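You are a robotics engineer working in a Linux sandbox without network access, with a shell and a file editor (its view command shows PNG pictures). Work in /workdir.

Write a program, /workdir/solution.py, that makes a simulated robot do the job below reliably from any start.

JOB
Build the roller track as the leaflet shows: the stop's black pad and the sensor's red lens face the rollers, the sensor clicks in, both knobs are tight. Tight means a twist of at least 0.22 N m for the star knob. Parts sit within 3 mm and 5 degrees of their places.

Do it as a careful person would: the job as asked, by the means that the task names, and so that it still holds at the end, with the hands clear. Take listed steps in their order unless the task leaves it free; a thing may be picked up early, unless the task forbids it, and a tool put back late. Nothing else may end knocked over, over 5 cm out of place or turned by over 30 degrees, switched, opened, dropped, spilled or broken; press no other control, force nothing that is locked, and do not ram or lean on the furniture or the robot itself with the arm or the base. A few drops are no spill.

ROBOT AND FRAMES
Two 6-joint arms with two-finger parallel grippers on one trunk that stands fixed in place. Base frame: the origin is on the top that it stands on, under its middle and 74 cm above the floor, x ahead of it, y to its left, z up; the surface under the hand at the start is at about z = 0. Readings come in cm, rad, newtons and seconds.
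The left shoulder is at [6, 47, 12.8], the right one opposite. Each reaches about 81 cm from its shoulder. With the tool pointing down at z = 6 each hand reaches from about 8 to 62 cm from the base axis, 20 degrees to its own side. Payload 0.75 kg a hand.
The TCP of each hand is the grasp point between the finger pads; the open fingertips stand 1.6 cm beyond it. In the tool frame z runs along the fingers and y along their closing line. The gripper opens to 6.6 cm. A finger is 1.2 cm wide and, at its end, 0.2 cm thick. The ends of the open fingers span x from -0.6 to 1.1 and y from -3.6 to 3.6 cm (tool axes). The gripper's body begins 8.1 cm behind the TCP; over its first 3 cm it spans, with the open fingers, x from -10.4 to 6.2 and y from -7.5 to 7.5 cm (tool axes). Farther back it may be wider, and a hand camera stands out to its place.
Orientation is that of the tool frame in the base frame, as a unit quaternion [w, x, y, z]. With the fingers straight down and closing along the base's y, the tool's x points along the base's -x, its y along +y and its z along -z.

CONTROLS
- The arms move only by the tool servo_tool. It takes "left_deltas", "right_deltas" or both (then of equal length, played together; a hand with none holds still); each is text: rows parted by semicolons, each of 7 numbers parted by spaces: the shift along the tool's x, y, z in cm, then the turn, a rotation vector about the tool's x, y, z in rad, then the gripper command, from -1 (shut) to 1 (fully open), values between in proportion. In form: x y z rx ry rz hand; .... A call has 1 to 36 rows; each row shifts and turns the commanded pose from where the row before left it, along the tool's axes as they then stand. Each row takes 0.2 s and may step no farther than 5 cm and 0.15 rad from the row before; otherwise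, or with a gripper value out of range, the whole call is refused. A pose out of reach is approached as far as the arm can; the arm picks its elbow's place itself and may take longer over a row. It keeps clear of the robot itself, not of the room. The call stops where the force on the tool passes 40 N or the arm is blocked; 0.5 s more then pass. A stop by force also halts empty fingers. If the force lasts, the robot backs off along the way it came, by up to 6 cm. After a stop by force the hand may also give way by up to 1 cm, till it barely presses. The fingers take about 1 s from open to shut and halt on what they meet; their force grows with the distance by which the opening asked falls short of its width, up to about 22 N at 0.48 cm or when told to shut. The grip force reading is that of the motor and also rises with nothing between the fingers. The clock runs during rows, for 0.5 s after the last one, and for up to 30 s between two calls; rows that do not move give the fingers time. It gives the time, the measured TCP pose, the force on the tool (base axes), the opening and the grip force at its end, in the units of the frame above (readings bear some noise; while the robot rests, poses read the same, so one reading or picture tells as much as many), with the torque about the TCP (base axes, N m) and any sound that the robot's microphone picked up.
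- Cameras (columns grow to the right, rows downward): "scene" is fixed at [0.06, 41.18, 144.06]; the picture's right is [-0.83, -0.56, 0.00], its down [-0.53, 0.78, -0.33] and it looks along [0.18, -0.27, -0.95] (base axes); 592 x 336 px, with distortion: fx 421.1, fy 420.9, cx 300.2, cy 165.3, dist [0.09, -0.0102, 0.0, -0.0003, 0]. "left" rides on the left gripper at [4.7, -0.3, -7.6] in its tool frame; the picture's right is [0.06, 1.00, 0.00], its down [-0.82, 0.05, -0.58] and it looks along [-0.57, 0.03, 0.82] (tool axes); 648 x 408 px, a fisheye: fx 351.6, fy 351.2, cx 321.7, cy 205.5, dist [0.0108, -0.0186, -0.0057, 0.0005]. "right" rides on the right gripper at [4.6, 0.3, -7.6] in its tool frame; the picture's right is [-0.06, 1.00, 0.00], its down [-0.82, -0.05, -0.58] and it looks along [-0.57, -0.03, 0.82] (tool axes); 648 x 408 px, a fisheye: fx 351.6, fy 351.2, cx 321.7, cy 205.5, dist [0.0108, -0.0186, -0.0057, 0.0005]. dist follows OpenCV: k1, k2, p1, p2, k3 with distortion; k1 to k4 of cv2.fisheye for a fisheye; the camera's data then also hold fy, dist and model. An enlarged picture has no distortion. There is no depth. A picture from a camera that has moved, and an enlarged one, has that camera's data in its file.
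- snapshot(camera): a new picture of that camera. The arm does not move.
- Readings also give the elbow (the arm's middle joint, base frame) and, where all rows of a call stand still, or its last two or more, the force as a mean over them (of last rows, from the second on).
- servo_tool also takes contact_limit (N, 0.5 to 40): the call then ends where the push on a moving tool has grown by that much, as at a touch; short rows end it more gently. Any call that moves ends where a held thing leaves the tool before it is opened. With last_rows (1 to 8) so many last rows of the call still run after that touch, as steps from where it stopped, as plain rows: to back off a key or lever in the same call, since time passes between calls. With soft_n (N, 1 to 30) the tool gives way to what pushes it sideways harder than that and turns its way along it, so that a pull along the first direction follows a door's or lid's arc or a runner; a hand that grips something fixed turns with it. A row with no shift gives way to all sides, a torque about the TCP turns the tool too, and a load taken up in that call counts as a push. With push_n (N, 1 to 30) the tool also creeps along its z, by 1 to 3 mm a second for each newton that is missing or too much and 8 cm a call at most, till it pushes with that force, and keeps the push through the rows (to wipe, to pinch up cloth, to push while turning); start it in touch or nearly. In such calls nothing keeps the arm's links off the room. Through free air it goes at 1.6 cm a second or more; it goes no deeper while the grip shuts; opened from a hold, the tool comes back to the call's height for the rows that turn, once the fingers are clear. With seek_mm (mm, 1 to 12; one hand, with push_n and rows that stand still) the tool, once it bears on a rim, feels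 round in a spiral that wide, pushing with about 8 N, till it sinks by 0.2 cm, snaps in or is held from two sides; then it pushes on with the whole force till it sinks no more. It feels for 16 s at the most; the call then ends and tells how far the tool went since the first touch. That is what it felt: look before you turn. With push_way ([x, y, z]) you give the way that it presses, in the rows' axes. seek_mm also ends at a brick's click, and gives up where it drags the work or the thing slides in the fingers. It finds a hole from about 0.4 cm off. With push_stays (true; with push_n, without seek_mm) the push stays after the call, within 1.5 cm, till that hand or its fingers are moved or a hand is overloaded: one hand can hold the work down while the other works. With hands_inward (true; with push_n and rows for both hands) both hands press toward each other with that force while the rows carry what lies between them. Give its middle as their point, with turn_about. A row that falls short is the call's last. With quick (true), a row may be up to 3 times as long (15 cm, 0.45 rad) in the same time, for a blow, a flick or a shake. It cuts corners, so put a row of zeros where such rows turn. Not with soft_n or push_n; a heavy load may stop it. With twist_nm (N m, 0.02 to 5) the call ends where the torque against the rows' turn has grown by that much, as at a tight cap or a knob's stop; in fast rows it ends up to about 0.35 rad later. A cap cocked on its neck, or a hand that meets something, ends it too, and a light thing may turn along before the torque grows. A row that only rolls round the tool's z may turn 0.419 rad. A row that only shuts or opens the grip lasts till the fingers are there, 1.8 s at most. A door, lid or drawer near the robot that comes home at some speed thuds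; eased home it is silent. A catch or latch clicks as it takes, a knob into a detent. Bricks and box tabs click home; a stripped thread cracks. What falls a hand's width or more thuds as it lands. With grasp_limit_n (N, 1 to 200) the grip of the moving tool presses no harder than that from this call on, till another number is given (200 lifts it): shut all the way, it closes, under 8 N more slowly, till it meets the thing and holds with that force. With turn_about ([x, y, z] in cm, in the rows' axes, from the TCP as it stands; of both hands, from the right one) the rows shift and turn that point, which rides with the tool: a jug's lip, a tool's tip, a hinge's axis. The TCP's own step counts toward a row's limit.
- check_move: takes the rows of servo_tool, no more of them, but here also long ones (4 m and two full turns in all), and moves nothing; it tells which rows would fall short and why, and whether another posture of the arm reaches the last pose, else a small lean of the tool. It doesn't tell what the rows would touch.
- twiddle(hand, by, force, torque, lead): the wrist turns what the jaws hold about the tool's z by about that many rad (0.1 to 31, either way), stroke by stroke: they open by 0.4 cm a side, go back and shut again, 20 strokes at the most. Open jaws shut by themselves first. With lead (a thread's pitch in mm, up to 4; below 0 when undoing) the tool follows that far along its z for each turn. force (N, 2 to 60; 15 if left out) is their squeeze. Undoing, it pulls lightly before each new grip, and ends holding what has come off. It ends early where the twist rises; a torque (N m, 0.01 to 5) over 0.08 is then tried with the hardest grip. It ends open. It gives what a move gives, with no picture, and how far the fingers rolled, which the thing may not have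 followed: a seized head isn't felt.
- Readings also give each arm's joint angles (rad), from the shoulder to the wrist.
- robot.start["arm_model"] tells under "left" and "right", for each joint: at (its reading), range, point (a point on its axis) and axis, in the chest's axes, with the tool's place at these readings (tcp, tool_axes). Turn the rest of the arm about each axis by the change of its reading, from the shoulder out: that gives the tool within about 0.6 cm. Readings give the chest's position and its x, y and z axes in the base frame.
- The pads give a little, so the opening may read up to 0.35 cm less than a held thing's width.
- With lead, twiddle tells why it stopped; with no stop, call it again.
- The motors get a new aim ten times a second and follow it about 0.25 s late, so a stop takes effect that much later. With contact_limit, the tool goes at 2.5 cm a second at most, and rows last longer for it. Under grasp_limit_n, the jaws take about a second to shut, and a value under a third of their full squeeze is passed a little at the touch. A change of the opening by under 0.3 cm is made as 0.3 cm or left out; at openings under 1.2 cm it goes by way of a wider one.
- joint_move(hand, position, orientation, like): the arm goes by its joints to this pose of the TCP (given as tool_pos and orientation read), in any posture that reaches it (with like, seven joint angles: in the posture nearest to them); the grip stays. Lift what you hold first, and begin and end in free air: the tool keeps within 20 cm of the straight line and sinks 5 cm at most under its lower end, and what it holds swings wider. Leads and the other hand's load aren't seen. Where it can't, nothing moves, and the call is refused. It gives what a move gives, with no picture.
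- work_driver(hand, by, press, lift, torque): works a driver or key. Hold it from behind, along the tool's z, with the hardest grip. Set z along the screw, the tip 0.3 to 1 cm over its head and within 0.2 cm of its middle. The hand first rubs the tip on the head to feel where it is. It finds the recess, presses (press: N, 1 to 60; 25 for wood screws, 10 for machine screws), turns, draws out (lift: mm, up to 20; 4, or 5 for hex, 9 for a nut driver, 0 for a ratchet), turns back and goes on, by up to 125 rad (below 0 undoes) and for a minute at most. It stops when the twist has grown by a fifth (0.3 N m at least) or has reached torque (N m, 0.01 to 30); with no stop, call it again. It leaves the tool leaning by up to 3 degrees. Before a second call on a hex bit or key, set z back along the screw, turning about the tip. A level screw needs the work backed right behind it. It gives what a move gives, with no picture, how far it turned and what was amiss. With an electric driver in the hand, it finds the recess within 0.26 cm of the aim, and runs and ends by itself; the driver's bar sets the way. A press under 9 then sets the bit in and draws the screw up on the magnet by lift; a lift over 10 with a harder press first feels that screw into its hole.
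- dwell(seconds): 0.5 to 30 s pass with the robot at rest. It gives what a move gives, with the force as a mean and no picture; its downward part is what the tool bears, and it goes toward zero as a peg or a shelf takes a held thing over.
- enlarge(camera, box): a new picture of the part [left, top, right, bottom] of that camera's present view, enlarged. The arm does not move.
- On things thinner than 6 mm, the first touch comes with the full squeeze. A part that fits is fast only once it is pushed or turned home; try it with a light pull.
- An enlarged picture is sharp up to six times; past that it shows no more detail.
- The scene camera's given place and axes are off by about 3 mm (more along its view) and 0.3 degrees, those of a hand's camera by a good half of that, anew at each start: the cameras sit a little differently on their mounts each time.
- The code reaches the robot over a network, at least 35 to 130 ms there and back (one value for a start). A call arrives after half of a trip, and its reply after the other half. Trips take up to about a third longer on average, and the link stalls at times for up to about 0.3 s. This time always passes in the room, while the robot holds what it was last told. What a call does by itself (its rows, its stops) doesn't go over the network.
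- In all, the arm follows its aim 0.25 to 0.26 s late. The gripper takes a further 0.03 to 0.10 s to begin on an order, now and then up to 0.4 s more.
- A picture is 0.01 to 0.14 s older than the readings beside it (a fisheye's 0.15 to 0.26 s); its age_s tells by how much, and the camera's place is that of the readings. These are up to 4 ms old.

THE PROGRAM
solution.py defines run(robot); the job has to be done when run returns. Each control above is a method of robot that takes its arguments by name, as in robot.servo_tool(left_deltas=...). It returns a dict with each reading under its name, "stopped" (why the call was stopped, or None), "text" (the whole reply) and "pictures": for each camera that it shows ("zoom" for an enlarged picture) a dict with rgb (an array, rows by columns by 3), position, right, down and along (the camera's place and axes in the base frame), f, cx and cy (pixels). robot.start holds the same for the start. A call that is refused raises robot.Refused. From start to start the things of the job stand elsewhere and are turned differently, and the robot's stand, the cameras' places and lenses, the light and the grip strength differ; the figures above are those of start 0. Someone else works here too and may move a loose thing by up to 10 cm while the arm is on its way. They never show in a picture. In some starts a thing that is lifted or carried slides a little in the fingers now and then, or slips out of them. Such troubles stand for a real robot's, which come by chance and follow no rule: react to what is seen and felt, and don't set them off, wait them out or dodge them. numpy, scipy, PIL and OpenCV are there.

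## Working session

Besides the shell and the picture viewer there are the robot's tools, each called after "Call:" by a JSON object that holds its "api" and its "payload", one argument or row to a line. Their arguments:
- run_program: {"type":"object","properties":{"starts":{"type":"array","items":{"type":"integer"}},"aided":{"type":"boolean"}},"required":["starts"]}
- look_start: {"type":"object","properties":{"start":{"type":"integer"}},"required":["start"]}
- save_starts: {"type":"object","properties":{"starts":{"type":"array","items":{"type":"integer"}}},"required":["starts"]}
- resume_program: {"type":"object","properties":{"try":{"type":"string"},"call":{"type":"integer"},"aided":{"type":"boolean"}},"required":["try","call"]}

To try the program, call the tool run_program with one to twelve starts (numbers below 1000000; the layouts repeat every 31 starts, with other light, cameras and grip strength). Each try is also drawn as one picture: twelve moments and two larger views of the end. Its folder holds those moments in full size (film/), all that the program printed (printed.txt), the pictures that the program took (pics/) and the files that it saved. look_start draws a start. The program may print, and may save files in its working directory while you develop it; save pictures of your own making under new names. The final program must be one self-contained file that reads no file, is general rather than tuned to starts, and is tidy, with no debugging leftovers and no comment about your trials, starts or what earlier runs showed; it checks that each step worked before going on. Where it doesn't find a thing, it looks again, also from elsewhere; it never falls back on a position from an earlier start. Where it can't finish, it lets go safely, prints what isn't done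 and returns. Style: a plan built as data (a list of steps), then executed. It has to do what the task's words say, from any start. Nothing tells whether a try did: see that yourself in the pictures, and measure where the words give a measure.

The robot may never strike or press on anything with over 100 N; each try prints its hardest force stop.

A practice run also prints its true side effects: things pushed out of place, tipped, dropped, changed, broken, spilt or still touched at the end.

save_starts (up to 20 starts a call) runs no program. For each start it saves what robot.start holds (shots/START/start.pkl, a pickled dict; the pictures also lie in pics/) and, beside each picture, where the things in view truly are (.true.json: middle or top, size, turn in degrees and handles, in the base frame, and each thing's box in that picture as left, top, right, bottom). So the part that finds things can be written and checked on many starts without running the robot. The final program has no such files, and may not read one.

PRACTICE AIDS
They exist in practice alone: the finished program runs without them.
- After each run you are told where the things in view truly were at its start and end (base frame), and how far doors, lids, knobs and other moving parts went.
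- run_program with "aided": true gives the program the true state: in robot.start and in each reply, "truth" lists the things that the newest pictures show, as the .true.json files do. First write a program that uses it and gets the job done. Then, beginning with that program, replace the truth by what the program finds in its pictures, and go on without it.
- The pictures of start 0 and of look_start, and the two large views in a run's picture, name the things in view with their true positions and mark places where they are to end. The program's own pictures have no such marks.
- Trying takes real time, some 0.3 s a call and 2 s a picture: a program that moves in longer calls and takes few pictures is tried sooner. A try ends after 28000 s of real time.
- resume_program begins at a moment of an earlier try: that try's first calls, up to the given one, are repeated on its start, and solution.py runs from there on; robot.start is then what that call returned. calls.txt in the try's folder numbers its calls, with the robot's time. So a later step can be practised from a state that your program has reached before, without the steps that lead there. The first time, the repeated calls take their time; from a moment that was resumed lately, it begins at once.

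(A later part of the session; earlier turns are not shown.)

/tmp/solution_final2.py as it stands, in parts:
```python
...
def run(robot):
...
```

Call:
{"api": "run_program", "payload": {
  "starts": [239,240,243,217,220,224]
}}

```text
start 239: the program ran to its end; ended at 1342 s after 752 calls; force stops 0; side effects: none; picture: runs/047_start239/film.png
truly, at the start (base frame, cm): track frame middle [32.3, -0.5, 3.2], turned -93.0 degrees; steel roller middle [32.4, 35.4, 2.2], turned -96.0 degrees; steel roller middle [30.8, -25.3, 2.2], turned -90.0 degrees; steel roller middle [31.2, 24.2, 2.2], turned -96.0 degrees; steel roller middle [30.9, -36.5, 2.2], turned -90.0 degrees; brake roller middle [31.8, 29.8, 2.2], turned -96.0 degrees; brake roller middle [30.8, -30.9, 2.2], turned -90.0 degrees; end stop middle [26.5, -53.8, 2.5], turned -147.0 degrees; guide rail middle [57.4, 36.8, 0.8], turned 112.0 degrees; guide rail middle [54.1, -17.5, 0.8], turned -96.0 degrees; star knob middle [29.4, 46.1, 1.3], turned -68.0 degrees; star knob middle [37.8, 44.8, 1.3], turned 147.0 degrees; photo sensor middle [61.8, -27.4, 1.0], turned 34.0 degrees; roller cradle middle [30.8, -31.0, 1.3], turned -90.0 degrees; leaflet middle [68.9, -2.0, 13.3], turned -90.0 degrees; roller cradle middle [31.8, 29.7, 1.3], turned -96.0 degrees
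truly, at the end (base frame, cm): track frame middle [31.0, 0.7, 3.2], turned -89.0 degrees; steel roller middle [29.4, 9.9, 3.4], turned -88.0 degrees; steel roller middle [29.4, 5.2, 3.4], turned 91.0 degrees; steel roller middle [29.2, 14.4, 3.4], turned 91.0 degrees; steel roller middle [29.6, 0.7, 3.4], turned 91.0 degrees; brake roller middle [29.8, -8.5, 3.4], turned 91.0 degrees; brake roller middle [29.7, -3.9, 3.4], turned 91.0 degrees; end stop middle [29.9, -13.2, 3.9], turned -89.0 degrees; guide rail middle [18.1, 2.7, 4.9], turned -88.0 degrees; guide rail middle [40.9, 3.3, 4.9], turned -89.0 degrees; star knob middle [18.1, 2.7, 6.9], turned -121.0 degrees; star knob middle [40.9, 3.2, 6.9], turned 158.0 degrees; photo sensor middle [44.2, -10.4, 4.3], turned -88.0 degrees; roller cradle middle [30.8, -31.0, 1.3], turned -90.0 degrees; roller cradle middle [31.8, 29.7, 1.3], turned -96.0 degrees
steel roller in slot 1: the steel roller has slipped out
The roller track is built.

start 240: the program ran to its end; ended at 1237 s after 739 calls; force stops 0; side effects: none; picture: runs/047_start240/film.png
truly, at the start (base frame, cm): track frame middle [35.2, 3.9, 3.2], turned -87.0 degrees; steel roller middle [33.0, 38.0, 2.2], turned -89.0 degrees; steel roller middle [28.2, -18.4, 2.2], turned -84.0 degrees; steel roller middle [33.2, 26.8, 2.2], turned -89.0 degrees; steel roller middle [29.4, -29.6, 2.2], turned -84.0 degrees; brake roller middle [33.1, 32.4, 2.2], turned -89.0 degrees; brake roller middle [28.8, -24.0, 2.2], turned -84.0 degrees; end stop middle [55.2, -37.8, 2.5], turned -68.0 degrees; guide rail middle [53.7, 23.9, 0.8], turned -86.0 degrees; guide rail middle [53.8, -7.0, 0.8], turned -89.0 degrees; star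 knob middle [33.5, 55.2, 1.3], turned 178.0 degrees; star knob middle [9.5, 33.6, 1.3], turned -112.0 degrees; photo sensor middle [45.6, -23.8, 1.0], turned 134.0 degrees; roller cradle middle [28.8, -24.1, 1.3], turned -84.0 degrees; roller cradle middle [33.1, 32.3, 1.3], turned -89.0 degrees; leaflet middle [68.5, 11.0, 13.3], turned -88.0 degrees
truly, at the end (base frame, cm): track frame middle [35.3, 3.9, 3.2], turned -87.0 degrees; steel roller middle [33.3, 13.0, 3.4], turned 93.0 degrees; steel roller middle [33.6, 8.4, 3.4], turned 93.0 degrees; steel roller middle [33.0, 17.6, 3.4], turned -87.0 degrees; steel roller middle [33.8, 3.8, 3.4], turned 93.0 degrees; brake roller middle [34.3, -5.3, 3.4], turned 93.0 degrees; brake roller middle [34.1, -0.8, 3.4], turned -87.0 degrees; end stop middle [34.7, -10.0, 3.9], turned -87.0 degrees; guide rail middle [22.3, 5.4, 4.9], turned -87.0 degrees; guide rail middle [45.1, 6.8, 4.9], turned -87.0 degrees; star knob middle [22.3, 5.4, 6.9], turned 178.0 degrees; star knob middle [45.1, 6.8, 6.9], turned -90.0 degrees; photo sensor middle [48.9, -6.7, 4.3], turned -86.0 degrees; roller cradle middle [33.1, 32.4, 1.3], turned -89.0 degrees; roller cradle middle [28.8, -24.0, 1.3], turned -84.0 degrees
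end stop in its slot: the end stop has slipped out
The roller track is built.

start 243: the program ran to its end; ended at 1290 s after 746 calls; force stops 0; side effects: none; picture: runs/047_start243/film.png
truly, at the start (base frame, cm): track frame middle [35.2, 3.4, 3.2], turned -94.0 degrees; steel roller middle [30.6, 39.2, 2.2], turned -91.0 degrees; steel roller middle [34.7, -19.5, 2.2], turned -87.0 degrees; steel roller middle [30.4, 28.0, 2.2], turned -91.0 degrees; steel roller middle [35.3, -30.7, 2.2], turned -87.0 degrees; brake roller middle [30.5, 33.6, 2.2], turned -91.0 degrees; brake roller middle [35.0, -25.1, 2.2], turned -87.0 degrees; end stop middle [40.6, -40.6, 2.5], turned 78.0 degrees; guide rail middle [54.1, 23.8, 0.8], turned -88.0 degrees; guide rail middle [54.5, -6.7, 0.8], turned -89.0 degrees; star knob middle [21.6, 49.3, 1.3], turned -38.0 degrees; star knob middle [47.2, 46.1, 1.3], turned 137.0 degrees; photo sensor middle [60.7, -25.5, 1.0], turned 71.0 degrees; roller cradle middle [35.0, -25.2, 1.3], turned -87.0 degrees; roller cradle middle [30.5, 33.6, 1.3], turned -91.0 degrees; leaflet middle [67.3, 6.3, 13.3], turned -89.0 degrees
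truly, at the end (base frame, cm): track frame middle [34.5, 4.1, 3.2], turned -92.0 degrees; steel roller middle [33.3, 13.4, 3.4], turned -92.0 degrees; steel roller middle [33.3, 8.7, 3.4], turned 88.0 degrees; steel roller middle [33.5, 17.9, 3.4], turned -92.0 degrees; steel roller middle [33.1, 4.1, 3.4], turned 88.0 degrees; brake roller middle [32.8, -5.0, 3.4], turned 88.0 degrees; brake roller middle [32.9, -0.5, 3.4], turned -92.0 degrees; end stop middle [32.6, -9.7, 3.9], turned -92.0 degrees; guide rail middle [21.7, 6.8, 4.9], turned 88.0 degrees; guide rail middle [44.6, 6.1, 4.9], turned -92.0 degrees; star knob middle [21.7, 6.8, 6.9], turned -51.0 degrees; star knob middle [44.5, 6.1, 6.9], turned 12.0 degrees; photo sensor middle [47.1, -7.7, 4.3], turned -92.0 degrees; roller cradle middle [30.5, 33.6, 1.3], turned -91.0 degrees; roller cradle middle [35.0, -25.2, 1.3], turned -87.0 degrees
star knob 2 tight: the star knob is not where it was
The roller track is built.

start 217: the program ran to its end; ended at 1154 s after 680 calls; force stops 0; side effects: none; picture: runs/047_start217/film.png
truly, at the start (base frame, cm): track frame middle [28.9, 3.7, 3.2], turned -82.0 degrees; steel roller middle [34.7, 38.3, 2.2], turned -90.0 degrees; steel roller middle [27.3, -21.6, 2.2], turned -93.0 degrees; steel roller middle [34.8, 27.1, 2.2], turned -90.0 degrees; steel roller middle [26.7, -32.8, 2.2], turned -93.0 degrees; brake roller middle [34.7, 32.7, 2.2], turned -90.0 degrees; brake roller middle [27.0, -27.2, 2.2], turned -93.0 degrees; end stop middle [35.2, -46.7, 2.5], turned -100.0 degrees; guide rail middle [51.5, 26.4, 0.8], turned 87.0 degrees; guide rail middle [56.5, -8.9, 0.8], turned -91.0 degrees; star knob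 middle [34.2, 46.4, 1.3], turned -68.0 degrees; star knob middle [30.8, 53.0, 1.3], turned -79.0 degrees; photo sensor middle [65.7, -26.2, 1.0], turned -32.0 degrees; roller cradle middle [27.0, -27.3, 1.3], turned -93.0 degrees; roller cradle middle [34.7, 32.6, 1.3], turned -90.0 degrees; leaflet middle [69.5, 3.7, 13.3], turned -90.0 degrees
truly, at the end (base frame, cm): track frame middle [28.9, 3.7, 3.2], turned -82.0 degrees; steel roller middle [26.2, 12.5, 3.4], turned -82.0 degrees; steel roller middle [26.9, 8.0, 3.4], turned 98.0 degrees; steel roller middle [25.5, 17.1, 3.4], turned -82.0 degrees; steel roller middle [27.6, 3.5, 3.4], turned 98.0 degrees; brake roller middle [28.8, -5.6, 3.4], turned 98.0 degrees; brake roller middle [28.2, -1.0, 3.4], turned 98.0 degrees; end stop middle [29.5, -10.2, 3.9], turned -82.0 degrees; guide rail middle [38.5, 7.3, 4.9], turned 98.0 degrees; guide rail middle [15.9, 4.1, 4.9], turned -82.0 degrees; star knob middle [38.5, 7.3, 6.9], turned -147.0 degrees; star knob middle [15.9, 4.1, 6.9], turned -117.0 degrees; photo sensor middle [43.4, -5.8, 4.3], turned -82.0 degrees; roller cradle middle [34.7, 32.6, 1.3], turned -89.0 degrees; roller cradle middle [27.0, -27.4, 1.3], turned -93.0 degrees
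The roller track is built.

start 220: the program ran to its end; ended at 1310 s after 760 calls; force stops 0; side effects: none; picture: runs/047_start220/film.png
truly, at the start (base frame, cm): track frame middle [33.4, 2.1, 3.2], turned -91.0 degrees; steel roller middle [36.9, 36.5, 2.2], turned -96.0 degrees; steel roller middle [31.7, -19.2, 2.2], turned -88.0 degrees; steel roller middle [35.8, 25.3, 2.2], turned -96.0 degrees; steel roller middle [32.1, -30.4, 2.2], turned -88.0 degrees; brake roller middle [36.4, 30.9, 2.2], turned -96.0 degrees; brake roller middle [31.9, -24.8, 2.2], turned -88.0 degrees; end stop middle [34.6, -47.3, 2.5], turned -83.0 degrees; guide rail middle [54.3, 26.2, 0.8], turned -85.0 degrees; guide rail middle [54.5, -7.2, 0.8], turned -95.0 degrees; star knob middle [37.5, 51.8, 1.3], turned -20.0 degrees; star knob middle [62.7, 37.5, 1.3], turned 93.0 degrees; photo sensor middle [56.2, -29.4, 1.0], turned 133.0 degrees; roller cradle middle [31.9, -24.9, 1.3], turned -88.0 degrees; roller cradle middle [36.3, 30.8, 1.3], turned -96.0 degrees; leaflet middle [68.7, -2.6, 13.3], turned -92.0 degrees
truly, at the end (base frame, cm): track frame middle [32.8, 2.8, 3.2], turned -89.0 degrees; steel roller middle [31.1, 11.9, 3.4], turned -89.0 degrees; steel roller middle [31.3, 7.3, 3.4], turned 91.0 degrees; steel roller middle [31.0, 16.5, 3.4], turned -89.0 degrees; steel roller middle [31.3, 2.7, 3.4], turned 91.0 degrees; brake roller middle [31.6, -6.4, 3.4], turned 91.0 degrees; brake roller middle [31.4, -1.9, 3.4], turned 91.0 degrees; end stop middle [31.6, -11.1, 3.9], turned -89.0 degrees; guide rail middle [19.9, 4.8, 4.9], turned -89.0 degrees; guide rail middle [42.7, 5.3, 4.9], turned -89.0 degrees; star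 knob middle [19.9, 4.7, 6.9], turned -126.0 degrees; star knob middle [42.7, 5.3, 6.9], turned 83.0 degrees; photo sensor middle [46.0, -8.3, 4.3], turned -89.0 degrees; roller cradle middle [36.3, 30.9, 1.3], turned -96.0 degrees; roller cradle middle [31.9, -24.9, 1.3], turned -88.0 degrees
The roller track is built.

start 224: the program ran to its end; ended at 1300 s after 764 calls; force stops 0; side effects: none; picture: runs/047_start224/film.png
truly, at the start (base frame, cm): track frame middle [31.2, -8.2, 3.2], turned -89.0 degrees; steel roller middle [38.3, 30.3, 2.2], turned -92.0 degrees; steel roller middle [34.5, -29.8, 2.2], turned -90.0 degrees; steel roller middle [38.0, 19.1, 2.2], turned -92.0 degrees; steel roller middle [34.5, -41.0, 2.2], turned -90.0 degrees; brake roller middle [38.1, 24.7, 2.2], turned -92.0 degrees; brake roller middle [34.5, -35.4, 2.2], turned -90.0 degrees; end stop middle [38.2, -56.8, 2.5], turned -67.0 degrees; guide rail middle [53.8, 11.3, 0.8], turned -89.0 degrees; guide rail middle [53.3, -22.7, 0.8], turned 99.0 degrees; star knob middle [34.7, 38.1, 1.3], turned -103.0 degrees; star knob middle [41.6, 43.0, 1.3], turned -134.0 degrees; photo sensor middle [60.7, -38.0, 1.0], turned -3.0 degrees; roller cradle middle [34.5, -35.5, 1.3], turned -90.0 degrees; roller cradle middle [38.1, 24.7, 1.3], turned -92.0 degrees; leaflet middle [68.9, -7.0, 13.3], turned -90.0 degrees
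truly, at the end (base frame, cm): track frame middle [31.2, -8.2, 3.2], turned -89.0 degrees; steel roller middle [29.5, 0.9, 3.4], turned 91.0 degrees; steel roller middle [29.7, -3.6, 3.4], turned 91.0 degrees; steel roller middle [29.5, 5.5, 3.4], turned 91.0 degrees; steel roller middle [29.8, -8.2, 3.4], turned -89.0 degrees; brake roller middle [30.0, -17.4, 3.4], turned 91.0 degrees; brake roller middle [30.0, -12.8, 3.4], turned 91.0 degrees; end stop middle [30.1, -22.1, 3.9], turned -89.0 degrees; guide rail middle [18.3, -6.2, 4.9], turned -89.0 degrees; guide rail middle [41.1, -5.7, 4.9], turned 91.0 degrees; star knob middle [41.1, -5.7, 6.9], turned -53.0 degrees; star knob middle [18.3, -6.2, 6.9], turned 55.0 degrees; photo sensor middle [44.4, -19.4, 4.3], turned -89.0 degrees; roller cradle middle [34.5, -35.5, 1.3], turned -90.0 degrees; roller cradle middle [38.1, 24.8, 1.3], turned -92.0 degrees
The roller track is built.
```

```bash
cd /workdir && ls runs/047_start239 && ls runs/047_start239/film && cat dev/leaf.py && tail -5 runs/047_start239/calls.txt | cut -c1-200
```

```text
calls.txt
film
film.png
pics
printed.txt
solution.py
00_0s.png
01_49s.png
02_83s.png
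03_139s.png
04_216s.png
05_304s.png
06_466s.png
07_607s.png
08_750s.png
09_928s.png
10_1087s.png
11_1342s.png
# leaf.py RUN:x,y,yaw ... -> pics/a.png : rectified leaflets
import sys,glob,json,numpy as np,cv2
out=[]
for a in sys.argv[1:]:
    run,p=a.split(':'); x,y,yaw=map(float,p.split(',')); t=np.radians(yaw+90)
    R=np.array([[np.cos(t),-np.sin(t),0],[np.sin(t),np.cos(t),0],[0,0,1]])
    W,H=630,450
    u,v=np.meshgrid(np.linspace(22,-22,W),np.linspace(1.03,-0.03,H))
    P=np.stack([-9.6+v*14.95,u,0.3+v*26.2],-1)@R.T+(x,y,0)
    best=None
    for f in sorted(glob.glob('/workdir/runs/%s/pics/*.json'%run)):
        if 'true' in f or 'scene' in f: continue
        c=json.load(open(f)); c=c.get('camera',c)
        if 'position' not in c: continue
        def proj(P):
            X=(P-c['position'])@np.array([c['right'],c['down'],c['along']]).T; r=np.hypot(X[...,0],X[...,1]); th=np.arctan2(r,X[...,2])
            if 'zoom' in f: d=np.tan(np.clip(th,0,1.5))
            else: k=c['dist']; d=th*(1+k[0]*th**2+k[1]*th**4+k[2]*th**6+k[3]*th**8)
            return np.stack([X[...,0]/r*d*c['f']+c['cx'],X[...,1]/r*d*c['f']+c['cy']],-1).astype(np.float32)
        q=proj(P[::30,::30]); im=cv2.imread(f[:-4]+'png')
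        s=cv2.remap(im,q,None,cv2.INTER_LINEAR).astype(float); ok=(s.min(-1)>110)&(np.ptp(s,axis=-1)<60)
        du,dv=np.gradient(q,axis=(0,1)); sc=np.linalg.svd(np.stack([du,dv],-1),compute_uv=False)[...,1]
        m=(ok*np.minimum(sc,25)**0.7)[7:].sum()*1.5+(ok*np.minimum(sc,25)**0.7)[:7].sum()
        if best is None or m>best[0]: best=(m,cv2.remap(im,proj(P),None,cv2.INTER_CUBIC))
    cv2.putText(best[1],run,(4,16),0,0.6,(255,0,255),2); out.append(best[1])
while len(out)%3: out.append(out[0]*0)
cv2.imwrite('/workdir/pics/a.png',np.vstack([np.hstack(out[i:i+3]) for i in range(0,len(out),3)]))
748 1333.7 s dwell
749 1333.8 s snapshot
750 1334.0 s enlarge
751 1334.1 s enlarge
752 1341.6 s servo_tool
```

View /workdir/runs/047_start239/film.png

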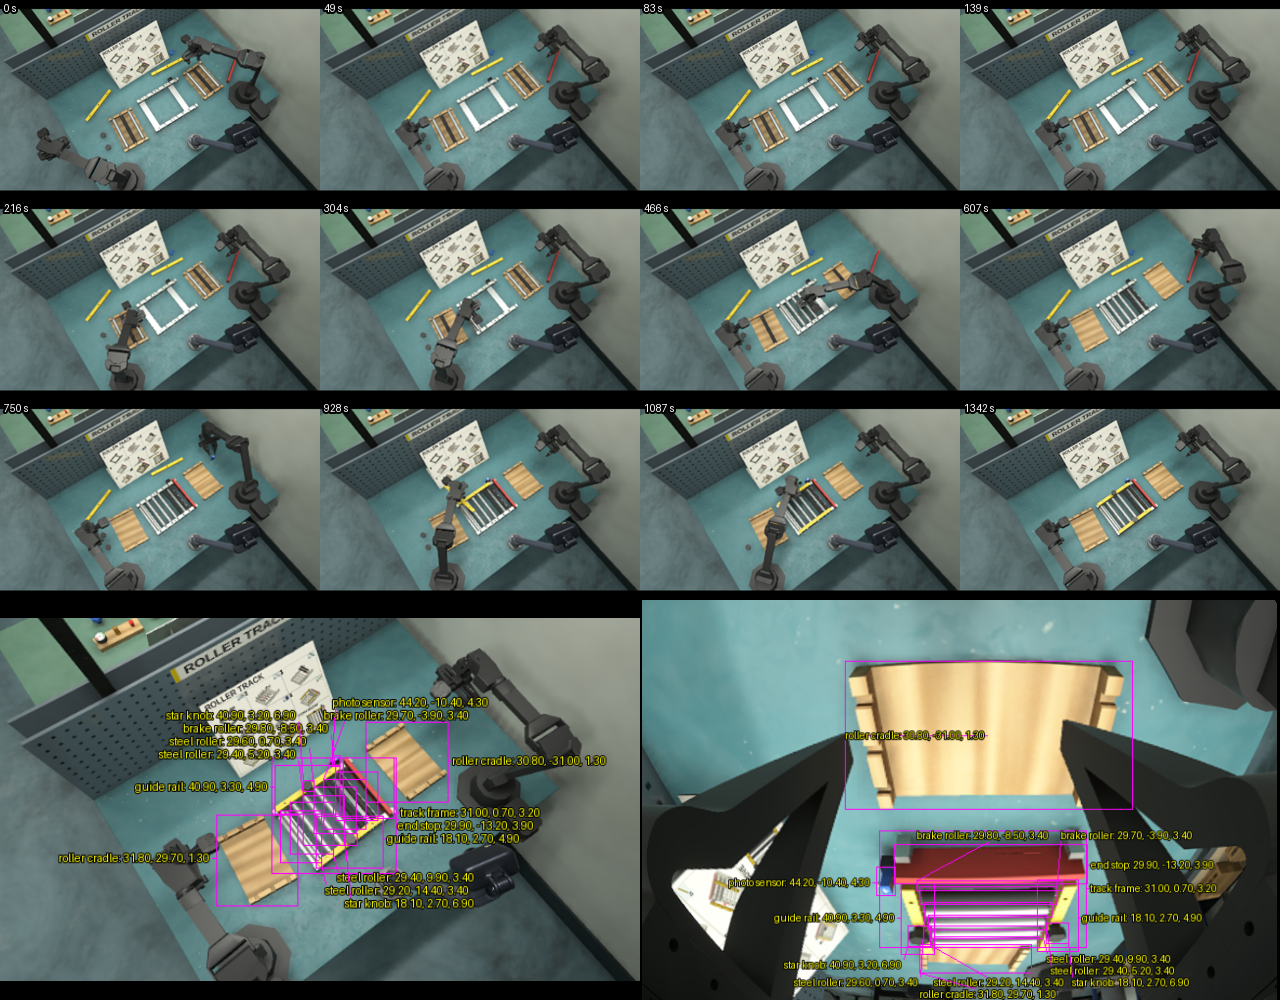

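```bash
cd /workdir && python3 - <<'E'
import glob,json,os,subprocess
args=[]
for n in range(21,31):
    runs=sorted(r for r in glob.glob('runs/*_start%d'%n) if len(glob.glob(r+'/pics/*.png'))>100)
    t=json.load(open(glob.glob('shots/%d/pics/*scene*.true.json'%n)[0]))
    t=t if isinstance(t,list) else t.get('things',t)
    l=[x for x in t if 'leaflet' in json.dumps(x)]
    if n==21: print(l)
    if runs and l:
        l=l[0]; m=l.get('middle'); 
        yaw=[v for k,v in l.items() if 'turn' in k][0]
        args.append('%s:%.1f,%.1f,%.1f'%(os.path.basename(runs[0]),m[0],m[1],yaw))
print(args)
subprocess.run(['python3','dev/leaf.py']+args[:6]); os.rename('pics/a.png','pics/b.png')
subprocess.run(['python3','dev/leaf.py']+args[6:])
E
```

```text
[{'name': 'leaflet', 'centre': [64.1, -2.4, 13.3], 'size': [42.0, 19.3, 26.5], 'yaw': -92.0, 'tilt': 0, 'foot_top_z': [0.0, 26.5], 'box': [190, 104, 283, 193]}]Traceback (most recent call last):
  File "<stdin>", line 11, in <module>
IndexError: list index out of range
```

```bash
cd /workdir && python3 - <<'E'
import glob,json,os,subprocess
args=[]
for n in range(21,31):
    runs=sorted(r for r in glob.glob('runs/*_start%d'%n) if len(glob.glob(r+'/pics/*.png'))>60)
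    t=json.load(open(glob.glob('shots/%d/pics/*scene*.true.json'%n)[0]))
    t=t if isinstance(t,list) else t.get('things',t)
    l=[x for x in t if x['name']=='leaflet']
    if runs and l:
        l=l[0]; m=l['centre']
        args.append('%s:%.1f,%.1f,%.1f'%(os.path.basename(runs[-1]),m[0],m[1],l['yaw']))
print(args)
subprocess.run(['python3','dev/leaf.py']+args[:6]); os.rename('pics/a.png','pics/b.png')
subprocess.run(['python3','dev/leaf.py']+args[6:])
E
```

```text
['042_start21:64.1,-2.4,-92.0', '044_start22:68.9,-2.0,-90.0', '045_start23:68.5,11.0,-88.0', '042_start24:67.4,3.0,-88.0', '042_start25:68.9,-7.0,-90.0', '042_start26:67.3,6.3,-89.0', '042_start27:69.8,-4.7,-90.0', '042_start28:68.3,-4.9,-86.0', '042_start29:67.0,-8.9,-88.0', '042_start30:67.5,4.8,-94.0']
```

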